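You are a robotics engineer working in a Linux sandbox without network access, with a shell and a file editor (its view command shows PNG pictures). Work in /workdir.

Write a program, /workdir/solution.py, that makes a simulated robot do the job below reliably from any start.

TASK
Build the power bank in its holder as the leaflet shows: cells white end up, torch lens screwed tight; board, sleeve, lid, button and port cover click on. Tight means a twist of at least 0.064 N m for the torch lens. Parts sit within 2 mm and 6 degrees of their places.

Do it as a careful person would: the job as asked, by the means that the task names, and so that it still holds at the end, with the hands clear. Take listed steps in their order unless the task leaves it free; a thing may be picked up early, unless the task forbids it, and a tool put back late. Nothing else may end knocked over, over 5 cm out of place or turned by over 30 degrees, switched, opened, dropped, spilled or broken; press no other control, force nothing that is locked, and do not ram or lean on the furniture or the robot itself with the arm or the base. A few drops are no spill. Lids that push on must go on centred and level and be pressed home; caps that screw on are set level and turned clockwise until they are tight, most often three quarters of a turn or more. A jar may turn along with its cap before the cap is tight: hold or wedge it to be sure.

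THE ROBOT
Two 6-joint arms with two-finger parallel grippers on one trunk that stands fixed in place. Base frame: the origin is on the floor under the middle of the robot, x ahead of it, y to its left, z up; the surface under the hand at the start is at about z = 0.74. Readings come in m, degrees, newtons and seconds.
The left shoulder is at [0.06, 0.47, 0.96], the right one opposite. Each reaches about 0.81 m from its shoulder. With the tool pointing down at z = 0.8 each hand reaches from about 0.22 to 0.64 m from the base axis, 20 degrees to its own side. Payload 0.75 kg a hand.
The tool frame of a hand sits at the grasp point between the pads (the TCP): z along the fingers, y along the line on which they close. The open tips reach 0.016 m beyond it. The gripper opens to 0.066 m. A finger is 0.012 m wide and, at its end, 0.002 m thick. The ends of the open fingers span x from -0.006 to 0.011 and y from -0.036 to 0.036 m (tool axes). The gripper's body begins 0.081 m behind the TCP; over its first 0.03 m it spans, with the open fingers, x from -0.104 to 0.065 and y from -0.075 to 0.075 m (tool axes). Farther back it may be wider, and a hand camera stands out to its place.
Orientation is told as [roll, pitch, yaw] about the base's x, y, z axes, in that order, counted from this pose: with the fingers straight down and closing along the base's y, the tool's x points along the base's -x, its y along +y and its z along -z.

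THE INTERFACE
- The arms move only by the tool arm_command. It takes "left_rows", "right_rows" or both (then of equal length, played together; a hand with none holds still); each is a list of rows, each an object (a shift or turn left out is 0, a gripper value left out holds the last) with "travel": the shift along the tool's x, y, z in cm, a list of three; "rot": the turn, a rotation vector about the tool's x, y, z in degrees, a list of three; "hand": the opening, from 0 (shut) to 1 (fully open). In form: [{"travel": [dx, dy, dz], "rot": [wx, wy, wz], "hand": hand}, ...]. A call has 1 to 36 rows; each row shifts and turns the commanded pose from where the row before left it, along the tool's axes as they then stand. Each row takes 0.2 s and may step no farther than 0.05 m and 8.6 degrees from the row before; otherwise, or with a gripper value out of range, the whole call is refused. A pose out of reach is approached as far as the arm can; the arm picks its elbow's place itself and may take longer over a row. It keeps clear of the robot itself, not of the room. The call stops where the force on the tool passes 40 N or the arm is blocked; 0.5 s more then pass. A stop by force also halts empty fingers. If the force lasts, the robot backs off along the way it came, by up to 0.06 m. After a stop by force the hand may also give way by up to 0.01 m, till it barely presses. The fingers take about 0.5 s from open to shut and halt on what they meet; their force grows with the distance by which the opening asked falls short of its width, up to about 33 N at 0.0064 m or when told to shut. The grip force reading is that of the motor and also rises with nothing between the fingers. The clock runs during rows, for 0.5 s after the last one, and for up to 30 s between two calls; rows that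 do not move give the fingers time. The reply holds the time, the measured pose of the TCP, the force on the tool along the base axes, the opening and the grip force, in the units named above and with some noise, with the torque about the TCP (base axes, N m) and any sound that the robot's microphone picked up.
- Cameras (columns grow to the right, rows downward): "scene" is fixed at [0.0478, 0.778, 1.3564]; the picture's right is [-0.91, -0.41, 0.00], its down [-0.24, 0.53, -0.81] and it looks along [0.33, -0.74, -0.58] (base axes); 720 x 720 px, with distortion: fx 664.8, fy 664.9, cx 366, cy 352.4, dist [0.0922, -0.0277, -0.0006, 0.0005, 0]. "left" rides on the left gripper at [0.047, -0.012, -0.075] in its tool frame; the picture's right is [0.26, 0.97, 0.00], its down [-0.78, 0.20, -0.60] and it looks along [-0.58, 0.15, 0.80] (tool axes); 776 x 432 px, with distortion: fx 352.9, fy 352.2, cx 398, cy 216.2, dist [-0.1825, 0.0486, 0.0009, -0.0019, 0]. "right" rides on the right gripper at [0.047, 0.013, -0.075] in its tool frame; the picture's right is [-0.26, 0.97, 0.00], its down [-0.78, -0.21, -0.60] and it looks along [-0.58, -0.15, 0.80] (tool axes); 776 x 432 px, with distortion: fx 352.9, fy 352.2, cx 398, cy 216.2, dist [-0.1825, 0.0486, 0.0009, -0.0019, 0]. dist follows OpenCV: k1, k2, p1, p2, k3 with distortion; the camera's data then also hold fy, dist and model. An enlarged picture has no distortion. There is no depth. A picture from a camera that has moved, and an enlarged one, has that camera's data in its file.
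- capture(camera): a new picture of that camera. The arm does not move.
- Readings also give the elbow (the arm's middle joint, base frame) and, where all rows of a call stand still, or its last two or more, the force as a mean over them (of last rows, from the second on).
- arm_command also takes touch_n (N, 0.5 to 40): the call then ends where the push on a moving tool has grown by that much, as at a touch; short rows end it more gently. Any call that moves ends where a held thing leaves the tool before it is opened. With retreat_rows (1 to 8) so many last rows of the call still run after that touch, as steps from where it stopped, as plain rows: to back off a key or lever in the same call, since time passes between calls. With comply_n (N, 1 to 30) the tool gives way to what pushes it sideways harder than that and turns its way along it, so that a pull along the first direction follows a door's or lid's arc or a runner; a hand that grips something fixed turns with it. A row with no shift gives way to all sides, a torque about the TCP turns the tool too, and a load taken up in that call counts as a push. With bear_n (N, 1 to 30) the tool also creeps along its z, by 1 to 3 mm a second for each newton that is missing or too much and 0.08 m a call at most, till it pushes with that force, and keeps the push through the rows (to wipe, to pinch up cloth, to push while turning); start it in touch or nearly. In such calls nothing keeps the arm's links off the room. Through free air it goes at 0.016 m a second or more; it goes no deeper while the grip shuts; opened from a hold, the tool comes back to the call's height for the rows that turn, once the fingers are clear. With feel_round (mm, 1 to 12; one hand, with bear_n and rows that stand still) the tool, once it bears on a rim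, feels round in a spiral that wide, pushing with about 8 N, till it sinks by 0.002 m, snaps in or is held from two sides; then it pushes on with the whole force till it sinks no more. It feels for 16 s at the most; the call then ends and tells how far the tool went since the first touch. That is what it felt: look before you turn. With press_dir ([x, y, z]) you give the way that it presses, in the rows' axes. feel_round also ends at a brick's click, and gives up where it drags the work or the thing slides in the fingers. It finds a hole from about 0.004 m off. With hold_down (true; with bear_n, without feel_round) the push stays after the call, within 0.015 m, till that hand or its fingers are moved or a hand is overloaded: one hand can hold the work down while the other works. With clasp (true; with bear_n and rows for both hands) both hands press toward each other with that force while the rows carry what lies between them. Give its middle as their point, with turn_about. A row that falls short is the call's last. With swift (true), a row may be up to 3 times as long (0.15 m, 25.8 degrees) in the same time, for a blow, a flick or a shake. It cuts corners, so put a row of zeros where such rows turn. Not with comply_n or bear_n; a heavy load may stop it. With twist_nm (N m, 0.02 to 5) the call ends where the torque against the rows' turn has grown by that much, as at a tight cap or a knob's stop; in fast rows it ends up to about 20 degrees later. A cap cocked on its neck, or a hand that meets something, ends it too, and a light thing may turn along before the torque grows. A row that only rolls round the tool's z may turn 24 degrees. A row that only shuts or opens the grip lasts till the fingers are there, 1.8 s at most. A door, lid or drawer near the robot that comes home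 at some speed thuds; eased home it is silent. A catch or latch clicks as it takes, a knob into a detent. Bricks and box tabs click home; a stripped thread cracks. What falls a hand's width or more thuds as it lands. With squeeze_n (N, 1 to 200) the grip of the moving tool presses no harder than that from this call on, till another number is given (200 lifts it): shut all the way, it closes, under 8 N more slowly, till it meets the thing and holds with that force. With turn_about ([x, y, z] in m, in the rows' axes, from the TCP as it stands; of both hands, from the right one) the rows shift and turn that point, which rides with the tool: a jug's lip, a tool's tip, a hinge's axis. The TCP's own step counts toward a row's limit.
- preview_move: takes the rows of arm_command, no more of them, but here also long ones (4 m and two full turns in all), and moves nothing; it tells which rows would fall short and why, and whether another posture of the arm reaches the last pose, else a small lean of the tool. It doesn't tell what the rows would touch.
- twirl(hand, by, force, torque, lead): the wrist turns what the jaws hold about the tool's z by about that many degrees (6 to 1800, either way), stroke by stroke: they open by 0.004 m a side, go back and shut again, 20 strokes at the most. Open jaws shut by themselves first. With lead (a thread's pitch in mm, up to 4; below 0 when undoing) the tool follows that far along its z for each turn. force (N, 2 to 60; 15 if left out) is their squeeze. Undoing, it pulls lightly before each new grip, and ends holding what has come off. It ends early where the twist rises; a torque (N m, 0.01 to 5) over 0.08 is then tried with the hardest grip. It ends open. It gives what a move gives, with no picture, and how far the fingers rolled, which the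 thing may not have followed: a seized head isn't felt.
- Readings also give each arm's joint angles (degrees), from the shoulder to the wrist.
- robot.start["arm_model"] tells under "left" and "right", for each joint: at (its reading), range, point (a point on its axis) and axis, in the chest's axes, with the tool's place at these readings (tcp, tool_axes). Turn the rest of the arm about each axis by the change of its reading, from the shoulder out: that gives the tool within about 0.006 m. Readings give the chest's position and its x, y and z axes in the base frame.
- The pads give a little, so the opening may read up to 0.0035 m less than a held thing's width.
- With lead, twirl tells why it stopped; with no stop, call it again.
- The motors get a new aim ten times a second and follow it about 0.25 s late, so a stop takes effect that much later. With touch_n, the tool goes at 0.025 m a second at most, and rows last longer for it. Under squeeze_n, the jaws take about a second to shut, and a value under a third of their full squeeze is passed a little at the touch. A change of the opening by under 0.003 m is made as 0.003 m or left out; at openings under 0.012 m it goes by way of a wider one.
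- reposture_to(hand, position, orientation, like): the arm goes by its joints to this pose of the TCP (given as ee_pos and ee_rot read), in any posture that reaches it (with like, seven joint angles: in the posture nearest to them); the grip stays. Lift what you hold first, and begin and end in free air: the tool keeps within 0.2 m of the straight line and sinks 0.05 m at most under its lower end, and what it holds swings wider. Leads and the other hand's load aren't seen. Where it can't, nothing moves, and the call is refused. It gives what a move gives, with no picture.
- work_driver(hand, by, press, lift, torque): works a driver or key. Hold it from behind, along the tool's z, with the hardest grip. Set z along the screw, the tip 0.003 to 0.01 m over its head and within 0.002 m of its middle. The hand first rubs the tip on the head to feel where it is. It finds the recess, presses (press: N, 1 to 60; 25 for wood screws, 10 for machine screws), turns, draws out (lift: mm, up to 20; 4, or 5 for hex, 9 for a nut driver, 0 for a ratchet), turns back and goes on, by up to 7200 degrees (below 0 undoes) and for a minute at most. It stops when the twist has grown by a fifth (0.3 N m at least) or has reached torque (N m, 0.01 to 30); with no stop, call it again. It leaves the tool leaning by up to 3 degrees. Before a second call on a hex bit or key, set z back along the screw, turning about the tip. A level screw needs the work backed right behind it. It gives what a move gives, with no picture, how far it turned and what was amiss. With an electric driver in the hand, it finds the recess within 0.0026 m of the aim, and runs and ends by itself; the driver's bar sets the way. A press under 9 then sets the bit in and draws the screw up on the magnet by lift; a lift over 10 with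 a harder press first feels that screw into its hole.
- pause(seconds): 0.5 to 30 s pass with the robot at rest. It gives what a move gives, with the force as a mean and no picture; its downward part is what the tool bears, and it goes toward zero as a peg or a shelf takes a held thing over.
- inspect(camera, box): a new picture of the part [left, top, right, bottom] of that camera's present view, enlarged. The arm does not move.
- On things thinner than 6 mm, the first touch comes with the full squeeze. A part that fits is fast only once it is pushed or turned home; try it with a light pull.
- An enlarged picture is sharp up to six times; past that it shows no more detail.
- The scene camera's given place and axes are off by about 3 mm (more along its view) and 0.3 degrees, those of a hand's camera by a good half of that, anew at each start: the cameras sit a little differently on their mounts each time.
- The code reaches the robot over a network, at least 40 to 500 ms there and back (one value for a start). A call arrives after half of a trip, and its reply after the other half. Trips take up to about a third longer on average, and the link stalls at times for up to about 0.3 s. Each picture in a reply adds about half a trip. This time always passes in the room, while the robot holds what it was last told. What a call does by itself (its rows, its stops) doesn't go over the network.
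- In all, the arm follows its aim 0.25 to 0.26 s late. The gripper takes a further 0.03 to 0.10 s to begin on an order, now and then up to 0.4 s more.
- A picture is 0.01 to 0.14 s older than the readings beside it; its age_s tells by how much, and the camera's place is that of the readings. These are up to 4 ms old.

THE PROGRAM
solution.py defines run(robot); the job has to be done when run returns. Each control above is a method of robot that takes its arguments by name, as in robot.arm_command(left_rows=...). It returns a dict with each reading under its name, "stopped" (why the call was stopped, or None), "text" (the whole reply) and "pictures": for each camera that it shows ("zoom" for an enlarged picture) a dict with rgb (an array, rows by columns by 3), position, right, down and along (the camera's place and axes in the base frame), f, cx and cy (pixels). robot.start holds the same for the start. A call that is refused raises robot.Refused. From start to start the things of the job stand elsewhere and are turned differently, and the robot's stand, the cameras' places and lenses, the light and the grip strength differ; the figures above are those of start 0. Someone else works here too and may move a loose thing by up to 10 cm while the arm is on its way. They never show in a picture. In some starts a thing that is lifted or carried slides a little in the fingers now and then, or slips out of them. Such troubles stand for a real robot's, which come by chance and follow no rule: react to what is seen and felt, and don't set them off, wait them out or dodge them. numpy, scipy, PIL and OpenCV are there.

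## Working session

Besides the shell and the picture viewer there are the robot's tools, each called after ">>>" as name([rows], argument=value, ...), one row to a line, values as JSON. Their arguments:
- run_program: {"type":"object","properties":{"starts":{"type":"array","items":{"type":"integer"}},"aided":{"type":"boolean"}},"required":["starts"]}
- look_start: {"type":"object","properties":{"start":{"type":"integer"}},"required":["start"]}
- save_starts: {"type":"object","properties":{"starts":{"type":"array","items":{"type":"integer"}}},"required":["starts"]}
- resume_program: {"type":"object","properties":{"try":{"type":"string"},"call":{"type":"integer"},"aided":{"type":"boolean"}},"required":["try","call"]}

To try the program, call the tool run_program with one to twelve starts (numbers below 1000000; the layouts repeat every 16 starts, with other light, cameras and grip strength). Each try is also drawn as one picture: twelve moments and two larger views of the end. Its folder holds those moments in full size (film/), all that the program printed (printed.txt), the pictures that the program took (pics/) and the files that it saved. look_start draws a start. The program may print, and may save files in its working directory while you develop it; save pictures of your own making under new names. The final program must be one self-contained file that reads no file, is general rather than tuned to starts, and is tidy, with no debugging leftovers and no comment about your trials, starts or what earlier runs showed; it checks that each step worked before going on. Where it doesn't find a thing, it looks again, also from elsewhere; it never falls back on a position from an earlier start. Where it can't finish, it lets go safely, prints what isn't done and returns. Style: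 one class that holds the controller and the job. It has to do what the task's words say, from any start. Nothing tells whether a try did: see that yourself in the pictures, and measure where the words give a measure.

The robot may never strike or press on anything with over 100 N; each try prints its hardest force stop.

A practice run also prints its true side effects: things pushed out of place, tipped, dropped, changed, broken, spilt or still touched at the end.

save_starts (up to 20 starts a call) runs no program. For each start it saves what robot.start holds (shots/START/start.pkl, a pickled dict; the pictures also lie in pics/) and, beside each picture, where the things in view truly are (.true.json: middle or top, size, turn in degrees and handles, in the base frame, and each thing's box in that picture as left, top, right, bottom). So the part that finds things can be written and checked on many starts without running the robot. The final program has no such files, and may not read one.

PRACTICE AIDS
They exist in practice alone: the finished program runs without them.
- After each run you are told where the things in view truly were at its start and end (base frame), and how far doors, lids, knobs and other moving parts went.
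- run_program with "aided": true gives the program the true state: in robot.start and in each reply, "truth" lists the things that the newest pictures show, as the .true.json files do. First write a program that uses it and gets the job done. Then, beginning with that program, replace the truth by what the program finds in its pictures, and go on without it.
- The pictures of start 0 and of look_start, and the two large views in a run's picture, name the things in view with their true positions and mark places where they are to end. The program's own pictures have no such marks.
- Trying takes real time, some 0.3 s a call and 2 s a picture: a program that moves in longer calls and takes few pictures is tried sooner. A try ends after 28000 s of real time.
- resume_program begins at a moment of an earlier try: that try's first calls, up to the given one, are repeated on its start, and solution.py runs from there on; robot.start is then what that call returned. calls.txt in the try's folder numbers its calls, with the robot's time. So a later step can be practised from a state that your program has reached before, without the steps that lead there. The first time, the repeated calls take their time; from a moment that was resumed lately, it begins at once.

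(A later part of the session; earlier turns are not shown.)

```bash
cd /workdir; cat src/a_geom.py src/b_shapes.py
```

```text
"""Builds the power bank in its holder, steering both arms by what their cameras see."""
from types import SimpleNamespace as Record

import cv2
import numpy as np

MM = 0.001
DEG = np.pi / 180
HANDS = ("left", "right")
DOWN = np.diag([-1.0, 1.0, -1.0])
UP = np.array([0.0, 0.0, 1.0])


# ---------------------------------------------------------------- poses

def rotation(vector):
    return cv2.Rodrigues(np.asarray(vector, float))[0]


def rotation_vector(R):
    half = 0.5 * np.array([R[2, 1] - R[1, 2], R[0, 2] - R[2, 0], R[1, 0] - R[0, 1]])
    sine, cosine = np.linalg.norm(half), (np.trace(R) - 1) / 2
    if sine < 1e-6:
        return half if cosine > 0 else cv2.Rodrigues(np.ascontiguousarray(R))[0].ravel()
    return half * np.arctan2(sine, cosine) / sine


def rot_x(a):
    c, s = np.cos(a), np.sin(a)
    return np.array([[1, 0, 0], [0, c, -s], [0, s, c]])


def rot_y(a):
    c, s = np.cos(a), np.sin(a)
    return np.array([[c, 0, s], [0, 1, 0], [-s, 0, c]])


def rot_z(a):
    c, s = np.cos(a), np.sin(a)
    return np.array([[c, -s, 0], [s, c, 0], [0, 0, 1]])


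def pose(R=None, p=(0, 0, 0)):
    T = np.eye(4)
    if R is not None:
        T[:3, :3] = R
    T[:3, 3] = p
    return T


def flat_pose(x, y, z, yaw=0.0):
    return pose(rot_z(yaw), (x, y, z))


def inverse(T):
    return pose(T[:3, :3].T, -T[:3, :3].T @ T[:3, 3])


def apply(T, points):
    return np.asarray(points) @ T[:3, :3].T + T[:3, 3]


def shifted(T, by):
    return pose(T[:3, :3], T[:3, 3] + by)


def nudged(T, twist):
    """T shifted by twist[:3] and turned about its own origin by twist[3:], both in the outer axes."""
    return pose(rotation(twist[3:]) @ T[:3, :3], T[:3, 3] + twist[:3])


def difference(A, B):
    """The twist that nudges B to A."""
    return np.r_[A[:3, 3] - B[:3, 3], rotation_vector(A[:3, :3] @ B[:3, :3].T)]


def lever(origin, point):
    """Turns a twist about one point into the same motion told about another."""
    L = np.eye(6)
    L[:3, 3:] = -skew(point - origin)
    return L


def turned_axes(T):
    """Turns a twist in T's axes into one in the outer axes."""
    return np.kron(np.eye(2), T[:3, :3])


def spread_of(shift, turn):
    """The covariance of a twist from its standard deviations in mm and degrees."""
    return np.diag(np.r_[np.broadcast_to(shift, 3) * MM, np.broadcast_to(turn, 3) * DEG] ** 2)


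def yaw_of(T):
    return np.arctan2(T[1, 0], T[0, 0])


def tilt_of(T):
    return np.arccos(np.clip(T[2, 2], -1, 1))


def wrap(angle, period=2 * np.pi):
    return (angle + period / 2) % period - period / 2


def unit(v):
    v = np.asarray(v, float)
    return v / np.maximum(np.linalg.norm(v, axis=-1, keepdims=True), 1e-12)


def skew(v):
    return np.array([[0, -v[2], v[1]], [v[2], 0, -v[0]], [-v[1], v[0], 0]])


def orthonormal(R):
    u, _, vt = np.linalg.svd(R)
    return u @ vt


def between(A, B, step, turn):
    """Poses on the straight way from A to B, A left out."""
    d = difference(B, A)
    n = int(max(1, np.ceil(np.linalg.norm(d[:3]) / step), np.ceil(np.linalg.norm(d[3:]) / turn)))
    return [nudged(A, d * k / n) for k in range(1, n + 1)]


# ---------------------------------------------------------------- kinematics

UPPER_ARM = np.array([0.05955, 0.0, 0.30])
FOREARM = 0.30
WRIST = 0.19974
JOINT_LOW = np.array([-175, -104, 2, -175, -105, -175]) * DEG
JOINT_HIGH = np.array([175, 70, 178, 175, 126, 175]) * DEG


def forward(shoulder, q):
    """The tool's pose, and the axis of each joint with a point on it."""
    R1 = rot_z(q[0])
    R2 = R1 @ rot_y(q[1])
    R3 = R2 @ rot_y(q[2])
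    R4 = R3 @ rot_z(q[3])
    R5 = R4 @ rot_y(q[4])
    elbow = shoulder + R2 @ UPPER_ARM
    wrist = elbow + FOREARM * R3[:, 2]
    axes = np.array([UP, R1[:, 1], R1[:, 1], R3[:, 2], R4[:, 1], R5[:, 2]])
    points = np.array([shoulder, shoulder, elbow, wrist, wrist, wrist])
    return pose(R5 @ rot_z(q[5]), wrist + WRIST * R5[:, 2]), axes, points


def jacobian(shoulder, q, at=None):
    """How a point that rides with the tool (the TCP if none is given) shifts and turns with each joint."""
    T, axes, points = forward(shoulder, q)
    return np.vstack([np.cross(axes, (T[:3, 3] if at is None else at) - points).T, axes.T])


def stretch(shoulder, T):
    """The distance from the shoulder to the wrist."""
    return np.linalg.norm(T[..., :3, 3] - WRIST * T[..., :3, 2] - shoulder, axis=-1)


def drawn_in(shoulder, T, reach):
    """T shifted level toward the shoulder till it is within reach."""
    w = T[:3, 3] - WRIST * T[:3, 2] - shoulder
    room = np.sqrt(max(reach ** 2 - w[2] ** 2, 0.01))
    return shifted(T, np.r_[w[:2], 0] * min(room / np.hypot(w[0], w[1]) - 1, 0))


def joints_for(shoulder, T):
    """The elbow-up joint angles for a tool pose; for one out of reach, those of the stretched arm."""
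    w = T[:3, 3] - WRIST * T[:3, 2] - shoulder
    upper, offset = np.linalg.norm(UPPER_ARM), np.arctan2(UPPER_ARM[0], UPPER_ARM[2])
    bend = np.arccos(np.clip((w @ w - upper ** 2 - FOREARM ** 2) / (2 * upper * FOREARM), -1, 1))
    lean = np.arctan2(np.hypot(w[0], w[1]), w[2]) - np.arctan2(FOREARM * np.sin(bend), upper + FOREARM * np.cos(bend))
    waist = np.arctan2(w[1], w[0])
    R = (rot_z(waist) @ rot_y(lean + bend)).T @ T[:3, :3]
    return np.array([waist, lean - offset, bend + offset, np.arctan2(R[1, 2], R[0, 2]),
                     np.arccos(np.clip(R[2, 2], -1, 1)), np.arctan2(R[2, 1], -R[2, 0])])


def read_pose(reply, hand):
    roll, pitch, yaw = np.array(reply[hand + "_ee_rot"]) * DEG
    return pose(rot_z(yaw) @ rot_y(pitch) @ rot_x(roll) @ DOWN, reply[hand + "_ee_pos"])


def camera_pose(picture):
    return pose(orthonormal(np.array([picture["right"], picture["down"], picture["along"]], float).T), picture["position"])


# ---------------------------------------------------------------- shapes
# A shape is a list of pieces, in mm, with its origin under its middle and x along its length.
# An edge carries a tint: weights of log R, G, B that give more on its inner side than on its outer.

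BRIGHT, DARK = (0.33, 0.34, 0.33), (-0.33, -0.34, -0.33)
RED, UNRED = (1, -1, 0), (-1, 1, 0)
BLUE, UNBLUE = (-1, 0, 1), (1, 0, -1)
GREEN, YELLOW, PALE = (-1, 1, 0), (0.5, 0.5, -1), (0, 0, 1)


def oblong(length, width, corner=0.0, at=(0, 0), step=2.0):
    """Points and outward normals along the straight sides of a rectangle."""
    points, normals = [], []
    for normal, offset, span in (((1, 0), length, width), ((-1, 0), length, width),
                                 ((0, 1), width, length), ((0, -1), width, length)):
        half = span / 2 - corner - 0.8
        along = np.linspace(-half, half, max(2, int(round(span / step - 0.1))))
        points.append(np.array(normal) * offset / 2 + np.outer(along, normal[::-1]) + at)
        normals.append(np.tile(normal, (len(along), 1)))
    return np.vstack(points), np.vstack(normals).astype(float)


def circles(diameter, places=((0, 0),), count=20, gap=0.0):
    """Points and outward normals round circles, leaving out what lies within gap of their x axis."""
    angle = (np.arange(count) + 0.5) * 2 * np.pi / count
    normals = np.c_[np.cos(angle), np.sin(angle)]
    normals = normals[np.abs(normals[:, 1]) >= gap]
    return np.vstack([normals * diameter / 2 + p for p in places]), np.tile(normals, (len(places), 1))


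def raised(xy, z):
    return np.c_[xy, np.full(len(xy), float(z))]


def top_edge(loop, z, outline, crease=None):
    """The edge of a top face: outline where the side face is hidden, crease where it shows."""
    side = raised(loop[1], 0)
    return Record(kind="edge", point=raised(loop[0], z) * MM, out=side, face=np.tile(UP, (len(side), 1)),
                  other=side, tints=(outline, crease))


def hole_edge(loop, z, near, far):
    """The edge of an opening in a top face: near where its wall is hidden, far where the wall shows."""
    edge = top_edge(loop, z, near, far)
    edge.other = -edge.out
    return edge


def marking(loop, z, tint):
    return top_edge(loop, z, tint, tint)


def foot_edge(loop, z, tint):
    side = raised(loop[1], 0)
    down = np.tile(-UP, (len(side), 1))
    return Record(kind="edge", point=raised(loop[0], z) * MM, out=down, face=side, other=down, tints=(tint, None))


def flanks(diameter, low, high, tint, places=((0, 0),), step=2.0):
    """The outline of upright cylinders, which depends on the view."""
    heights = np.linspace(low, high, max(2, int(round((high - low) / step - 0.1))))
    return Record(kind="flank", axis=np.array([(x, y, z) for x, y in places for z in heights]) * MM,
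                  radius=diameter / 2 * MM, tints=(tint, None))


def corners(length, width, corner=0.0):
    return [(sx * (length / 2 - corner), sy * (width / 2 - corner)) for sx, sy in ((1, 1), (-1, 1), (-1, -1), (1, -1))]


def prism(normals, offsets, low, high, at):
    normals = np.vstack([raised(normals, 0), UP, -UP])
    return Record(kind="solid", normals=normals, offsets=(np.r_[offsets, high, -low] + normals[:, :2] @ at) * MM)


def block(length, width, low, high, corner=0.0, at=(0, 0)):
    angle = np.arange(8) * np.pi / 4
    normals = np.c_[np.cos(angle), np.sin(angle)]
    return prism(normals, np.abs(normals) @ (length / 2 - corner, width / 2 - corner) + corner, low, high, at)


def walls(length, width, low, high, thick, corner=0.0):
    return ([block(length - corner, thick, low, high, at=(0, side * (width - thick) / 2)) for side in (1, -1)]
            + [block(thick, width - corner, low, high, at=(side * (length - thick) / 2, 0)) for side in (1, -1)])


def drum(diameter, low, high, at=(0, 0)):
    angle = np.arange(16) * np.pi / 8
    return prism(np.c_[np.cos(angle), np.sin(angle)], np.full(16, 0.49 * diameter), low, high, at)


def hole_places(pitch=21.0):
    return [(i * pitch, j * pitch) for j in (0.5, -0.5) for i in range(-2, 3)]
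```

```bash
cd /workdir; cat src/c_vision.py src/d_parts.py
```

```text
# ---------------------------------------------------------------- fitting shapes to pictures

EDGE_NOISE, EDGE_BLOAT = 0.7, 0.25


def make_view(picture, where, screens=()):
    """A picture with its camera's pose and the solids (camera axes) that block its sight."""
    rgb = picture["rgb"].astype(np.float32)
    return Record(rgb=rgb, f=np.array([picture["f"], picture.get("fy", picture["f"])]),
                  centre=np.array([picture["cx"], picture["cy"]]), dist=np.array(picture.get("dist", np.zeros(5)), float),
                  size=np.array(rgb.shape[1::-1]), pose=where, screens=list(screens), slopes={})


def to_pixels(view, local):
    """Pixels of points in the camera's axes; those outside the lens's field land far outside the picture."""
    xy = local[..., :2] / np.maximum(local[..., 2:], 1e-4)
    x, y = xy[..., 0], xy[..., 1]
    k1, k2, p1, p2, k3 = view.dist
    r = np.minimum(x * x + y * y, 3.0)
    gain = 1 + r * (k1 + r * (k2 + r * k3))
    bent = np.stack([x * gain + 2 * p1 * x * y + p2 * (r + 2 * x * x), y * gain + p1 * (r + 2 * y * y) + 2 * p2 * x * y], -1)
    return np.clip(bent * view.f + view.centre, -9999, 9999)


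def to_rays(view, pixels):
    """The directions of pixels in the camera's axes."""
    rays = np.concatenate([(pixels - view.centre) / view.f, np.ones(pixels.shape[:-1] + (1,))], -1)
    for _ in range(12):
        rays[..., :2] += (pixels - to_pixels(view, rays)) / view.f
    return unit(rays)


def project(view, points):
    return to_pixels(view, apply(inverse(view.pose), points))


def in_picture(view, pixels, border=2):
    return ((pixels >= border) & (pixels <= view.size - 1 - border)).all(-1)


def sample(image, pixels):
    flat = pixels.reshape(-1, 2).astype(np.float32)
    columns = 512
    grid = np.zeros((-(-len(flat) // columns) * columns or columns, 2), np.float32)
    grid[:len(flat)] = flat
    out = cv2.remap(image, grid.reshape(-1, columns, 2), None, cv2.INTER_LINEAR, borderMode=cv2.BORDER_REPLICATE)
    return out.reshape(len(grid), -1)[:len(flat)].reshape(pixels.shape[:-1] + image.shape[2:])


def placed_solids(body, grow=0.0):
    R, p = body.pose[:3, :3], body.pose[:3, 3]
    return [(s.normals @ R.T, s.offsets + grow + s.normals @ R.T @ p) for s in body.shape if s.kind == "solid"]


def clearance(points, solids):
    """About how far the nearest point stays from the solids; below 0 where one is inside."""
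    return min([(points @ normals.T - offsets).max(1).min() for normals, offsets in solids], default=1.0)


def blocked(points, eye, solids):
    """Whether the line from each point to the eye passes through one of the convex solids."""
    hidden = np.zeros(len(points), bool)
    for normals, offsets in solids:
        start, end = points @ normals.T - offsets, normals @ eye - offsets
        near = ~((start > 0) & (end > 0)).any(1) & ~hidden
        if near.any():
            start = start[near]
            with np.errstate(divide="ignore", invalid="ignore"):
                t = start / (start - end)
            hidden[near] = np.where(start > 0, t, 0).max(1) < np.where(end > 0, t, 1).min(1)
    return hidden


def out_of_sight(view, points, solids):
    return blocked(points, view.pose[:3, 3], solids) | blocked(apply(inverse(view.pose), points), np.zeros(3), view.screens)


def outline(view, body, others=()):
    """The points of a body's edges that the other solids leave in view, with their pixels, outward directions and tints."""
    eye = apply(inverse(body.pose), view.pose[:3, 3])
    found = []
    for number, piece in enumerate(body.shape):
        if piece.kind == "edge":
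            sight = unit(eye - piece.point)
            facing, other = (sight * piece.face).sum(1) > 0.08, (sight * piece.other).sum(1) > 0
            for crease, tint in enumerate(piece.tints):
                rows = np.flatnonzero(facing & (other == bool(crease)))
                if tint is not None and len(rows):
                    found.append((piece.point[rows], piece.out[rows], np.cross(piece.face[rows], piece.out[rows]), tint, number, rows))
        elif piece.kind == "flank":
            toward = raised((eye - piece.axis)[:, :2], 0)
            cosine = np.minimum(piece.radius / np.linalg.norm(toward, axis=1, keepdims=True), 1)
            for sign in (1, -1):
                out = unit(toward) * cosine + sign * np.cross(UP, unit(toward)) * np.sqrt(1 - cosine ** 2)
                rows = np.flatnonzero(cosine[:, 0] < 0.8)
                if len(rows):
                    found.append(((piece.axis + piece.radius * out)[rows], out[rows], np.tile(UP, (len(rows), 1)), piece.tints[0], number, rows))
    if not found:
        return None
    local, out, along = (np.vstack([f[k] for f in found]) for k in range(3))
    tint = np.vstack([np.tile(f[3], (len(f[0]), 1)) for f in found]).astype(np.float32)
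    piece = np.concatenate([np.full(len(f[0]), f[4]) for f in found])
    row = np.concatenate([f[5] for f in found])
    points = apply(body.pose, local)
    pixels = project(view, points)
    keep = in_picture(view, pixels, 4)
    keep[keep] = ~out_of_sight(view, points[keep], list(others) + placed_solids(body, -0.2 * MM))
    if not keep.any():
        return None
    local, out, along, pixels = local[keep], out[keep], along[keep], pixels[keep]
    tangent = unit(project(view, apply(body.pose, local + 1e-5 * along)) - pixels)
    normal = np.c_[-tangent[:, 1], tangent[:, 0]]
    normal *= np.sign((normal * (project(view, apply(body.pose, local + 1e-5 * out)) - pixels)).sum(1))[:, None]
    return Record(local=local, pixels=pixels, normal=normal, tint=tint[keep], piece=piece[keep], row=row[keep], out=out)


def find_edges(view, edges, reach):
    """How far along its normal each edge truly lies, in pixels, and how sure that is (0 to 1)."""
    steps = np.arange(-np.ceil(reach) - 2, np.ceil(reach) + 2.1, 0.5)
    tangent = np.c_[-edges.normal[:, 1], edges.normal[:, 0]]
    line = edges.pixels[:, None] + steps[:, None] * edges.normal[:, None]
    profile = sum(sample(view.rgb, line + k * tangent[:, None]) for k in (-1, 0, 1)) / 3
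    level = (np.log(profile + 12) * edges.tint[:, None]).sum(-1)
    drop = level[:, :-4] - level[:, 4:]
    peak = (drop[:, 1:-1] >= drop[:, :-2]) & (drop[:, 1:-1] > drop[:, 2:])
    merit = np.where(peak, np.sqrt(np.clip(drop[:, 1:-1], 0, 0.6)), 0) * np.exp(-0.5 * (steps[3:-3] / (0.7 * reach)) ** 2)
    rows = np.arange(len(profile))
    best = merit.argmax(1) + 1
    change = profile[:, :-4] - profile[:, 4:]
    slope = (change * change[rows, best][:, None]).sum(-1)
    around = np.clip(best[:, None] + np.arange(-1, 2), 1, slope.shape[1] - 2)
    top = around[rows, slope[rows[:, None], around].argmax(1)]
    a, b, c = (slope[rows, top + k] for k in (-1, 0, 1))
    offset = steps[top + 2] + 0.5 * np.clip(0.5 * (c - a) / np.maximum(2 * b - a - c, 1e-6), -1, 1)
    return offset, np.clip((drop[rows, best] - 0.03) / 0.07, 0, 1) * (merit.max(1) > 0)


def edge_motion(view, points, normal):
    """How each edge moves along its normal, in pixels, as its point shifts along the outer axes."""
    pixels = project(view, points)
    return np.stack([((project(view, points + 1e-6 * e) - pixels) * normal).sum(1) * 1e6 for e in np.eye(3)], 1)


def fit(view, body, others, expected, spread, reaches=(5, 3, 2)):
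    """Moves a body from where it stands till its edges lie on those in the picture.

    Gives its pose and covariance, how many edge points are in sight and the share of them that was found.
    """
    body = Record(shape=body.shape, pose=body.pose)
    firmness = np.linalg.inv(spread)
    for reach in reaches:
        edges = outline(view, body, others)
        if edges is None:
            return Record(pose=expected, spread=spread, count=0, share=0.0)
        offset, sure = find_edges(view, edges, reach)
        goal = (edges.pixels * edges.normal).sum(1) + offset
        groups = (edges.piece[:, None] == np.unique(edges.piece)).astype(float)
        bloat = np.zeros(groups.shape[1])
        for scale in (0.6 * reach, 0.4 * reach, 0.3 * reach):
            points = apply(body.pose, edges.local)
            miss = goal - (project(view, points) * edges.normal).sum(1)
            motion = edge_motion(view, points, edges.normal)
            J = np.c_[motion, np.cross(points - body.pose[:3, 3], motion)]
            for _ in range(2):
                left = miss - groups @ bloat
                weight = sure / (1 + (left / scale) ** 2) ** 2 / EDGE_NOISE ** 2
                hold = weight @ groups + 1 / EDGE_BLOAT ** 2
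                bloat = (weight * miss) @ groups / hold
            shared = (J * weight[:, None]).T @ groups
            H = (J * weight[:, None]).T @ J - (shared / hold) @ shared.T + firmness
            pull = J.T @ (weight * miss) - shared @ bloat + firmness @ difference(expected, body.pose)
            body.pose = nudged(body.pose, np.linalg.solve(H, pull))
    return Record(pose=body.pose, spread=np.linalg.inv(H), count=len(left), share=((sure > 0.3) & (np.abs(left) < 1.0)).mean())


def slope_image(view, tint, blur):
    """The softly limited gradient of one tint, as two channels."""
    key = (tuple(tint), blur)
    if key not in view.slopes:
        level = cv2.GaussianBlur(np.log(view.rgb + 12) @ np.asarray(tint, np.float32), (0, 0), 0.8)
        slope = np.dstack([cv2.Sobel(level, cv2.CV_32F, 1, 0), cv2.Sobel(level, cv2.CV_32F, 0, 1)]) / 8
        slope /= np.sqrt((slope ** 2).sum(-1, keepdims=True) + 0.04 ** 2)
        view.slopes[key] = cv2.GaussianBlur(slope, (0, 0), blur)
    return view.slopes[key]


def shift_scores(view, edges, radius, blur):
    """How well the edges lie on the picture's for each shift of up to radius pixels."""
    score = np.zeros((2 * radius + 1, 2 * radius + 1), np.float32)
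    for tint in np.unique(edges.tint, axis=0):
        image = cv2.copyMakeBorder(slope_image(view, tint, blur), radius, radius, radius, radius, cv2.BORDER_CONSTANT, value=0)
        rows = (edges.tint == tint).all(1)
        for (u, v), normal in zip(np.round(edges.pixels[rows]).astype(int), edges.normal[rows].astype(np.float32)):
            score -= image[v:v + 2 * radius + 1, u:u + 2 * radius + 1] @ normal
    return score / (len(edges.pixels) + 5)


def rough_fit(view, body, others, spread):
    """The pose, within the given spread, at which the body's edges lie about on those in the picture."""
    turn = np.sqrt(spread[5, 5])
    steps = int(2.2 * turn / (4 * DEG))
    best = (-np.inf, body.pose)
    for angle in np.arange(-steps, steps + 1) * 4 * DEG:
        guess = Record(shape=body.shape, pose=nudged(body.pose, spread[5] / spread[5, 5] * angle))
        edges = outline(view, guess, others)
        if edges is None:
            continue
        rest = spread - np.outer(spread[5], spread[5]) / (spread[5, 5] + (2 * DEG) ** 2)
        middle = apply(guess.pose, edges.local.mean(0))
        J = edge_motion(view, np.array([middle, middle]), np.eye(2)) @ lever(guess.pose[:3, 3], middle)[:3]
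        scatter = J @ rest @ J.T + np.eye(2)
        radius = int(min(3.5 * np.sqrt(np.linalg.eigvalsh(scatter)[1]), 90))
        if radius < 6 and not steps:
            break
        shifts = np.stack(np.meshgrid(*[np.arange(-radius, radius + 1.0)] * 2), -1)
        surprise = (shifts @ np.linalg.inv(scatter) * shifts).sum(-1) + (angle / turn) ** 2
        score = shift_scores(view, edges, radius, 1.5) * np.exp(-0.02 * surprise)
        if score.max() > best[0]:
            shift = shifts.reshape(-1, 2)[score.argmax()]
            best = (score.max(), nudged(guess.pose, rest @ J.T @ np.linalg.solve(scatter, shift)))
    return best[1]


# ---------------------------------------------------------------- the gripper

TIP = 0.016
TIP_MIDDLE = np.array([0.0025, 0.0, TIP])
TIP_HALF_WIDTH = 0.0055
FULL_OPENING = 0.066


def finger_solids(opening, grow=1.5 * MM):
    """Each finger as two convex solids in the tool's axes."""
    solids = []
    for sign in (1, -1):
        for planes in (
                [((0, 0, 1), (0, 0, TIP)), ((0, 0, -1), (0, 0, -0.081)),
                 ((0, -1, -0.07), (0, -1.2 * MM, TIP)), ((0, 1, 0.45), (0, 0.8 * MM, TIP)), ((0, 1, 0), (0, 0.026, 0)),
                 ((1, 0, 0.30), (0.008, 0, TIP)), ((-1, 0, 0.30), (-0.003, 0, TIP))],
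                [((0, 0, 1), (0, 0, -0.038)), ((0, 0, -1), (0, 0, -0.081)), ((0, -1, 0), (0, 0.003, 0)),
                 ((0, 1, 0), (0, 0.026, 0)), ((1, 0, 0), (0.032, 0, 0)), ((1, 0, 0.9), (0.024, 0, -0.038)),
                 ((-1, 0, 0), (-0.030, 0, 0))]):
            normals = unit([n for n, _ in planes]) * (1, sign, 1)
            points = (np.array([p for _, p in planes]) + (0, opening / 2, 0)) * (1, sign, 1)
            solids.append((normals, (normals * points).sum(1) + grow))
    return solids


def finger_screens(opening, mount):
    return [(n @ mount[:3, :3], d - n @ mount[:3, 3]) for n, d in finger_solids(opening)]



def finger_points(opening):
    points = []
    for back in (0, 0.004, 0.009, 0.015, 0.023, 0.032, 0.043, 0.055, 0.07, 0.085):
        half, thick = min(TIP_HALF_WIDTH + 0.29 * back + 0.008 * (back > 0.06), 0.031), min(0.002 + 0.42 * back, 0.026)
        points += [(TIP_MIDDLE[0] + x * half, side * (opening / 2 + y), TIP - back)
                   for x in (-1, 0, 1) for y in (0, thick) for side in (1, -1)]
    return np.array(points)


def grid_points(xs, ys, zs):
    return np.stack(np.meshgrid(xs, ys, zs), -1).reshape(-1, 3) * MM


BODY_POINTS = np.vstack([
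    grid_points((-25, 0, 25), np.linspace(-76, 76, 11), (-81, -112)),
    grid_points((36, 52, 68), (-30, -15, 0, 15, 30), (-70, -88, -106)),
    grid_points((-50, -68, -86, -104), (-24, -8, 8, 24), (-102,)),
    grid_points((-115,), (-24, -8, 8, 24), (-125, -150, -175)),
    grid_points((-45, 45), (-40, 0, 40), (-130, -165, -200, -240))])


# ---------------------------------------------------------------- the parts

def grip_site(width, tip, low=None, slides=(0,), at=(0, 0), turn=0.0, cost=0.0):
    """Where a part can be held (mm): the fingertips' height, the lowest that a leaning tip may come, and shifts along the site."""
    return Record(width=width * MM, tip=tip * MM, low=(tip - 9 if low is None else low) * MM, slides=np.array(slides) * MM,
                  at=np.array(at) * MM, turn=turn * DEG, cost=cost)


ROUND = 24
LONG = (0, -15, 15, -30, 30, -40, 40)
KINDS = {
    "holder": Record(size=(160, 91, 17.5), turns=2, sites=[]),
    "blue": Record(size=(106, 43, 2), turns=2, sites=[grip_site(43, -0.8, -4, LONG)]),
    "deep": Record(size=(107, 44, 24), turns=2, sites=[grip_site(44, 14, 10, LONG)]),
    "cell": Record(size=(18, 18, 65), turns=ROUND, sites=[grip_site(18, 55)]),
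    "shallow": Record(size=(107, 44, 11), turns=2, sites=[grip_site(44, 4, 1.5, LONG)]),
    "red": Record(size=(100, 38, 10), turns=2, sites=[grip_site(11.5, 4.5, 3, (0, -5, 5)), grip_site(23.5, 4.5, 3, turn=90, cost=0.5)]),
    "board": Record(size=(96, 38, 14), turns=1, sites=[grip_site(37.5, 2.5, 1.2, LONG)]),
    "sleeve": Record(size=(114, 51, 82), turns=1, sites=[grip_site(51.3, 70, None, LONG)]),
    "lid": Record(size=(114, 51, 22), turns=1, sites=[grip_site(51.3, 9, 6, LONG)]),
    "lens": Record(size=(27, 27, 12), turns=ROUND, sites=[grip_site(27, 4.5, 2)]),
    "button": Record(size=(13, 13, 9), turns=ROUND, sites=[grip_site(12.8, 5.5, 4.5)]),
    "cover": Record(size=(28, 20, 8), turns=2, sites=[grip_site(20.2, 4.8, 3.5), grip_site(28, 4.8, 3.5, turn=90, cost=0.3)]),
}
LEANS = np.array([0, 8, -8, 16, -16, 24, -24, 32, -32, 40, -40]) * DEG


def grips_of(kind):
    """The ways to hold a part: the tool's pose in the part's axes, the width held and a cost."""
    grips = []
    for site in KINDS[kind].sites:
        for side in (0, np.pi) if KINDS[kind].turns == 1 else (0,):
            for lean in LEANS:
                for slide in site.slides:
                    R = rot_z(site.turn + side) @ DOWN @ rot_y(lean)
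                    tip = np.r_[site.at + slide * rot_z(site.turn)[:2, 0], max(site.tip, site.low + TIP_HALF_WIDTH * abs(np.sin(lean)))]
                    grips.append(Record(pose=pose(R, tip - R @ TIP_MIDDLE), width=site.width, lean=lean,
                                        cost=site.cost + (abs(lean - 5 * DEG) / (24 * DEG)) ** 2 + (slide / 0.025) ** 2))
    return sorted(grips, key=lambda grip: grip.cost)


def symmetries(kind):
    return [flat_pose(0, 0, 0, 2 * np.pi * k / KINDS[kind].turns) for k in range(KINDS[kind].turns)]


def hull_points(kind):
    length, width, height = KINDS[kind].size
    if KINDS[kind].turns == ROUND:
        ring = circles(width, count=8)[0]
    else:
        ring = oblong(length, width, -0.8, step=13)[0]
    return np.vstack([raised(ring, z) for z in np.linspace(0, height, 2 + int(height // 25))]) * MM
```

```bash
cd /workdir; cat src/f_main.py
```

```text
# ---------------------------------------------------------------- the builder

TABLE = 0.74
FULL_REACH, EASY_REACH = 0.603, 0.596
FRICTION_LAG = np.array([0.12, 0.85, 0.35, 0.2, 0.3, 0.22]) * DEG
JOINT_SETS = [np.flatnonzero([k >> j & 1 for j in range(6)]) for k in range(1, 64)]

# An arm's errors are its joints' offsets and twists of its base, its hand and its camera's mount.
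JOINTS, BASE, DRIFT, MOUNT = (slice(6 * k, 6 * k + 6) for k in range(4))
ARM_SPREADS = (np.eye(6) * (2 * DEG) ** 2, spread_of(3, 0.4), spread_of(0.35, 0.06), spread_of((2, 2, 3), 0.25))
PICTURE_SPREAD = spread_of(0.1, 0.1)
MOST_THINGS = 40


class Builder:
    """Keeps a map of the bench and of the arms' own errors, and builds the power bank by it."""

    def __init__(self, robot):
        self.robot, self.reply = robot, robot.start
        self.things = []
        self.fixtures = []
        self.spread = np.zeros((48 + 6 * MOST_THINGS,) * 2)
        chest = pose(np.array(self.reply["chest axes"]).T, self.reply["chest position"])
        self.arms = []
        for k, name in enumerate(HANDS):
            read = read_pose(self.reply, name)
            self.arms.append(Record(
                name=name, shoulder=apply(chest, self.reply["arm_model"][name]["point"][1]), aim=read, looked_from=read,
                mount=inverse(read) @ camera_pose(self.reply["pictures"][name]), looks=0, error=np.zeros(24),
                slot=np.arange(24 * k, 24 * k + 24), held=None, grip=None))
            for part, spread in zip((JOINTS, BASE, DRIFT, MOUNT), ARM_SPREADS):
                self.forget(self.arms[k].slot[part], spread)

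    # ------------------------------------------------------------ the map

    def forget(self, slot, spread):
        self.spread[slot, :] = self.spread[:, slot] = 0
        self.spread[np.ix_(slot, slot)] = spread

    def add_thing(self, kind, where, spread):
        first = 48 + 6 * len(self.things)
        thing = Record(kind=kind, shape=SHAPES[kind], pose=where, slot=np.arange(first, first + 6), in_hand=None,
                       built=False, seen=None)
        self.things.append(thing)
        self.forget(thing.slot, spread)
        return thing

    def all_of(self, kind):
        return [thing for thing in self.things if thing.kind == kind]

    def reading(self, arm):
        return read_pose(self.reply, arm.name)

    def base_error(self, arm):
        return nudged(pose(None, arm.shoulder), arm.error[BASE]) @ pose(None, -arm.shoulder)

    def tool(self, arm, read=None):
        """Where the tool truly is at a reading, by default the latest."""
        q = joints_for(arm.shoulder, self.reading(arm) if read is None else read) + arm.error[JOINTS]
        return nudged(self.base_error(arm) @ forward(arm.shoulder, q)[0], arm.error[DRIFT])

    def joints_at(self, arm, T):
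        """The joint readings at which the tool truly is at T."""
        return joints_for(arm.shoulder, inverse(self.base_error(arm)) @ nudged(T, -arm.error[DRIFT])) - arm.error[JOINTS]

    def solids(self, leave_out=(), near=None, within=0.0):
        return [solid for thing in self.things if not any(thing is other for other in leave_out)
                and (near is None or np.linalg.norm((thing.pose[:3, 3] - near)[:2]) < within + KINDS[thing.kind].size[0] * MM / 2)
                for solid in placed_solids(thing)]

    def place_view(self, arm, view):
        view.tool = self.tool(arm, view.read)
        view.pose = view.tool @ nudged(arm.mount, arm.error[MOUNT])
        if arm.held:
            arm.held.pose = view.tool @ arm.held.in_hand

    def relative_motion(self, arm, view, thing):
        """How a thing moves against a camera with each number of the map."""
        at, A = thing.pose[:3, 3], np.zeros((6, len(self.spread)))
        A[:, arm.slot[MOUNT]] = -lever(view.pose[:3, 3], at) @ turned_axes(view.tool)
        if thing is arm.held:
            A[:, thing.slot] = turned_axes(view.tool)
        else:
            A[:, thing.slot] = np.eye(6)
            A[:, arm.slot[JOINTS]] = -jacobian(arm.shoulder, joints_for(arm.shoulder, view.read) + arm.error[JOINTS], at)
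            A[:, arm.slot[BASE]] = -lever(arm.shoulder, at)
            A[:, arm.slot[DRIFT]] = -lever(view.tool[:3, 3], at)
        return A

    def learn(self, A, spread, twist, spread_after):
        """Carries what a picture showed about one thing over to the whole map."""
        gain = self.spread @ A.T @ np.linalg.inv(spread)
        self.spread -= gain @ (spread - spread_after) @ gain.T
        self.spread = (self.spread + self.spread.T) / 2
        change = gain @ twist
        for arm in self.arms:
            arm.error += change[arm.slot]
        for thing in self.things:
            if thing.in_hand is None:
                thing.pose = nudged(thing.pose, change[thing.slot])
            else:
                thing.in_hand = nudged(thing.in_hand, change[thing.slot])

    def match(self, arm, view, thing):
        """Looks for a thing near where the map has it, and learns from it if it is there."""
        A = self.relative_motion(arm, view, thing)
        spread = A @ self.spread @ A.T + PICTURE_SPREAD
        middle = (view.pose[:3, 3] + thing.pose[:3, 3]) / 2
        others = self.solids([thing], middle, np.linalg.norm((middle - thing.pose[:3, 3])[:2]) + 0.06)
        guess = Record(shape=thing.shape, pose=rough_fit(view, thing, others, spread))
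        found = fit(view, guess, others, thing.pose, spread)
        twist = difference(found.pose, thing.pose)
        found.surprise = twist @ np.linalg.solve(spread, twist)
        found.good = found.count * found.share >= 10 and found.share > 0.5 and found.surprise < 60
        if found.good:
            self.learn(A, spread, twist, found.spread)
            self.place_view(arm, view)
        return found

    def picture(self, arm):
        picture = self.robot.capture(camera=arm.name)["pictures"][arm.name]
        arm.looks += 1
        arm.mount = nudged(arm.mount, difference(inverse(self.reading(arm)) @ camera_pose(picture), arm.mount) / arm.looks)
        view = make_view(picture, None, finger_screens(self.reply[arm.name + "_width"], nudged(arm.mount, arm.error[MOUNT])))
        view.read = camera_pose(picture) @ inverse(arm.mount)
        way = difference(view.read, arm.looked_from)
        kept, drift = np.exp(-0.05 - np.linalg.norm(way[:3]) / 0.15 - np.linalg.norm(way[3:])), arm.slot[DRIFT]
        arm.looked_from = view.read
        arm.error[DRIFT] *= kept
        self.spread[drift, :] *= kept
        self.spread[:, drift] *= kept
        self.spread[np.ix_(drift, drift)] += (1 - kept ** 2) * ARM_SPREADS[2]
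        self.place_view(arm, view)
        return view

    def look(self, arm):
        """Takes a picture and brings the map into line with it."""
        view = self.picture(arm)
        if arm.held:
            self.spread[np.ix_(arm.held.slot, arm.held.slot)] += spread_of((1, 0.3, 1), (0.5, 2, 0.5))
        for thing in sorted(self.things, key=lambda t: -KINDS[t.kind].size[0] / np.linalg.norm(t.pose[:3, 3] - view.pose[:3, 3])):
            thing.seen = None
            if (thing is arm.held or thing.in_hand is None) and in_picture(view, project(view, apply(thing.pose, hull_points(thing.kind)))).any():
                thing.seen = self.match(arm, view, thing)
        return view

    # ------------------------------------------------------------ moving

    def send(self, arm, aims, opening=None, **options):
        """Commands the arm through poses as it reads them; tells whether it was stopped."""
        steps = [arm.aim]
        for T in aims:
            steps += between(steps[-1], drawn_in(arm.shoulder, T, FULL_REACH), 0.045, 8 * DEG)
        for first in range(1, len(steps), 36):
            rows = []
            for T in steps[first:first + 36]:
                step, arm.aim = inverse(arm.aim) @ T, T
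                rows.append({"travel": (100 * step[:3, 3]).tolist(), "rot": (rotation_vector(step[:3, :3]) / DEG).tolist()})
            if opening is not None:
                rows[0]["hand"] = float(np.clip(opening / FULL_OPENING, 0, 1))
            self.reply = self.robot.arm_command(**{arm.name + "_rows": rows}, **options)
            if self.reply["stopped"]:
                arm.aim = self.reading(arm)
                break
        if arm.held:
            arm.held.pose = self.tool(arm) @ arm.held.in_hand
        return bool(self.reply["stopped"])

    def lag(self, arm):
        return joints_for(arm.shoulder, arm.aim) - joints_for(arm.shoulder, self.reading(arm))

    def follow(self, arm, path, opening=None, **options):
        """Moves the tool along true poses, leading each joint by what its friction holds it back."""
        q, lag, aims = joints_for(arm.shoulder, self.reading(arm)), np.clip(self.lag(arm), -FRICTION_LAG, FRICTION_LAG), []
        start = q
        for T in path:
            step = self.joints_at(arm, T) - q
            q, lag = q + step, np.clip(lag + 6 * step, -FRICTION_LAG, FRICTION_LAG)
            aims.append(forward(arm.shoulder, q + lag)[0])
        stopped = self.send(arm, aims + aims[-1:], opening, **options)
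        if not stopped and np.abs(q - start).max() > 4 * DEG:
            arm.aim = forward(arm.shoulder, joints_for(arm.shoulder, arm.aim) - 0.5 * (self.lag(arm) - lag))[0]
        return stopped

    def slide(self, arm, goal, step=0.012, opening=None, **options):
        return self.follow(arm, between(self.tool(arm), goal, step, 5 * DEG), opening, **options)

    def miss(self, arm, goal, point):
        """The twist from the tool to its goal, told about a point in the tool's axes."""
        return difference(goal @ pose(None, point), self.tool(arm) @ pose(None, point))

    def steer(self, arm, goal, slack, point=TIP_MIDDLE, tries=6):
        """Nudges single joints till the tool is at its goal within the slack (mm level, mm up, degrees tilt, degrees turn)."""
        scale = np.r_[np.array(slack)[[0, 0, 1]] * MM, np.array(slack)[[2, 2, 3]] * DEG]
        for attempt in range(tries + 1):
            miss = self.miss(arm, goal, point) / scale
            if np.abs(miss).max() < 1 or attempt == tries:
                break
            q, lag = joints_for(arm.shoulder, self.reading(arm)), self.lag(arm)
            J = jacobian(arm.shoulder, q, apply(self.reading(arm), point)) / scale[:, None]
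            choices = []
            for joints in JOINT_SETS:
                step = np.zeros(6)
                step[joints] = np.linalg.lstsq(J[:, joints], miss, rcond=None)[0]
                lead = np.sign(step) * np.maximum(0, 0.8 * FRICTION_LAG - np.sign(step) * lag)
                doubt = (step != 0) * (0.07 * DEG + 0.15 * np.abs(lead))
                choices.append((np.sum((miss - J @ step) ** 2) + np.sum((J * doubt) ** 2), step + lead))
            change = min(choices, key=lambda choice: choice[0])[1]
            if change[1] == 0:
                change[1] = -0.6 * lag[1]
            self.send(arm, [forward(arm.shoulder, q + lag + change)[0]] * 2)
        return np.abs(miss).max() < 1

    def outline_points(self, arm, opening):
        points = [finger_points(opening), BODY_POINTS]
        if arm.held:
            points.append(apply(arm.held.in_hand, hull_points(arm.held.kind)))
        return np.vstack(points)

    def route(self, arm, goal):
        """A way to the goal that goes up, across above everything, and down."""
        start = self.tool(arm)
        points = self.outline_points(arm, FULL_OPENING)
        solids = self.solids([arm.held]) + self.fixtures
        best = (-np.inf, None)
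        for rise in np.arange(0, 0.16, 0.02):
            for pull in (0, 0.05):
                ends = []
                for T in (start, goal):
                    height = max(start[2, 3], goal[2, 3], TABLE + 0.085 - (apply(T, points)[:, 2].min() - T[2, 3])) + rise
                    ends.append(drawn_in(arm.shoulder, shifted(T, (0, 0, height - T[2, 3])), EASY_REACH))
                a, b = (joints_for(arm.shoulder, T) for T in ends)
                count = int(max(np.abs(b - a).sum() / (9 * DEG), np.linalg.norm(difference(*ends)[:3]) / 0.03)) + 1
                across = []
                for share in np.linspace(0, 1, count + 1):
                    place = (1 - share) * ends[0][:3, 3] + share * ends[1][:3, 3] - (pull * np.sin(np.pi * share), 0, 0)
                    across.append(drawn_in(arm.shoulder, pose(forward(arm.shoulder, a + share * (b - a))[0][:3, :3], place), EASY_REACH))
                swept = np.vstack([apply(T, points) for T in across])
                margin = min(clearance(swept, solids), swept[:, 2].min() - TABLE - 0.05)
                if margin > best[0] + 0.002:
                    best = (margin, across)
                if best[0] > 0.02:
                    break
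            if best[0] > 0.02:
                break
        across = best[1]
        return between(start, across[0], 0.025, 8 * DEG) + across + across[-1:] + between(across[-1], goal, 0.02, 8 * DEG)

    def travel(self, arm, goal, opening=None):
        return self.follow(arm, self.route(arm, goal), opening)

    def park(self, arm):
        side = np.sign(arm.shoulder[1])
        rest = pose(rot_z(-side * 30 * DEG) @ DOWN, arm.shoulder + (0.26, -side * 0.06, 0.03))
        if np.linalg.norm(difference(rest, self.tool(arm))[:3]) > 0.03:
            self.travel(arm, rest)

    def set_fingers(self, arm, opening, **options):
        return self.send(arm, [arm.aim] * 3, opening, **options)

    # ------------------------------------------------------------ planning

    def stance_cost(self, arm, T, points, solids, rise):
        """What it costs to stand at T and rise from there; infinite where the arm can't or would touch something."""
        reach = max(stretch(arm.shoulder, T), stretch(arm.shoulder, shifted(T, rise * UP)))
        if reach > EASY_REACH:
            return np.inf
        q = joints_for(arm.shoulder, T)
        if (q < JOINT_LOW + 8 * DEG).any() or (q > JOINT_HIGH - 8 * DEG).any() or abs(q[3]) > 75 * DEG or q[4] < 15 * DEG:
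            return np.inf
        placed = apply(T, points)
        body = placed[-len(BODY_POINTS):]
        gaps = np.array([clearance(placed[:-len(BODY_POINTS)], solids) / 0.002,
                         min(clearance(body, solids), body[:, 2].min() - TABLE) / 0.008])
        if gaps.min() < 1:
            return np.inf
        return (max(reach - 0.56, 0) / 0.025) ** 2 + np.sum(2 / gaps ** 2) + 0.1 * q[5] ** 2

    def stance(self, arm, part, where, grip, rise, ignore=()):
        """The best of the part's symmetric poses for the tool, with its cost."""
        tools = np.array([where @ turn @ grip.pose for turn in symmetries(part.kind)])
        tools = tools[stretch(arm.shoulder, tools) < EASY_REACH]
        if not len(tools):
            return np.inf, None
        points = np.vstack([finger_points(min(grip.width + 0.008, FULL_OPENING)), BODY_POINTS])
        solids = self.solids([part, *ignore], where[:3, 3], 0.22) + self.fixtures
        costs = [self.stance_cost(arm, T, points, solids, rise) for T in tools]
        return min(costs), tools[np.argmin(costs)]

    def best_carry(self, arm, part, start, goal, rise, ignore=(), limit=np.inf):
        """The cheapest grip with which one arm takes the part from one pose to another."""
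        best = Record(cost=limit, arm=None)
        for grip in grips_of(part.kind):
            if grip.cost >= best.cost:
                break
            there, place = self.stance(arm, part, goal, grip, rise, ignore)
            if grip.cost + there < best.cost:
                here, pick = self.stance(arm, part, start, grip, 0.04)
                if grip.cost + there + here < best.cost:
                    best = Record(cost=grip.cost + there + here, arm=arm, grip=grip, pick=pick, place=place)
        return best

    # ------------------------------------------------------------ handling

    def attach(self, arm, part, grip):
        part.in_hand = inverse(self.tool(arm)) @ part.pose
        part.in_hand[1, 3] = 0
        arm.held, arm.grip = part, grip
        self.forget(part.slot, spread_of((1.5, 1, 1.5), (1.5, 3, 2)))

    def detach(self, arm, spread):
        part = arm.held
        part.pose, part.in_hand, arm.held = self.tool(arm) @ part.in_hand, None, None
        self.forget(part.slot, spread)

    def pick(self, part, carry):
        arm, grip = carry.arm, carry.grip
        for other in self.arms:
            if other is not arm:
                self.park(other)
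        hold = inverse(part.pose) @ carry.pick
        opening = min(grip.width + 0.01, FULL_OPENING)
        self.travel(arm, shifted(part.pose @ hold, 0.04 * UP), opening)
        self.look(arm)
        if KINDS[part.kind].turns == ROUND:
            hold = inverse(part.pose) @ pose(carry.pick[:3, :3], apply(part.pose, hold[:3, 3]))
        self.slide(arm, shifted(part.pose @ hold, 0.006 * UP))
        self.steer(arm, part.pose @ hold, (1.0, 0.8, 1.2, 1.5))
        self.set_fingers(arm, 0)
        self.attach(arm, part, grip)
        self.slide(arm, shifted(self.tool(arm), 0.04 * UP))
        self.look(arm)

    def tool_for(self, arm, goal, like):
        """The tool's pose that puts the held part at its goal, in the symmetric way that is most like a given pose."""
        tools = [goal @ turn @ inverse(arm.held.in_hand) for turn in symmetries(arm.held.kind)]
        best = min(tools, key=lambda T: np.linalg.norm(difference(T, like)[3:]))
        if KINDS[arm.held.kind].turns == ROUND:
            best = goal @ flat_pose(0, 0, 0, difference(like, best)[5]) @ inverse(goal) @ best
        return best


def run(robot):
    Builder(robot).build()
```

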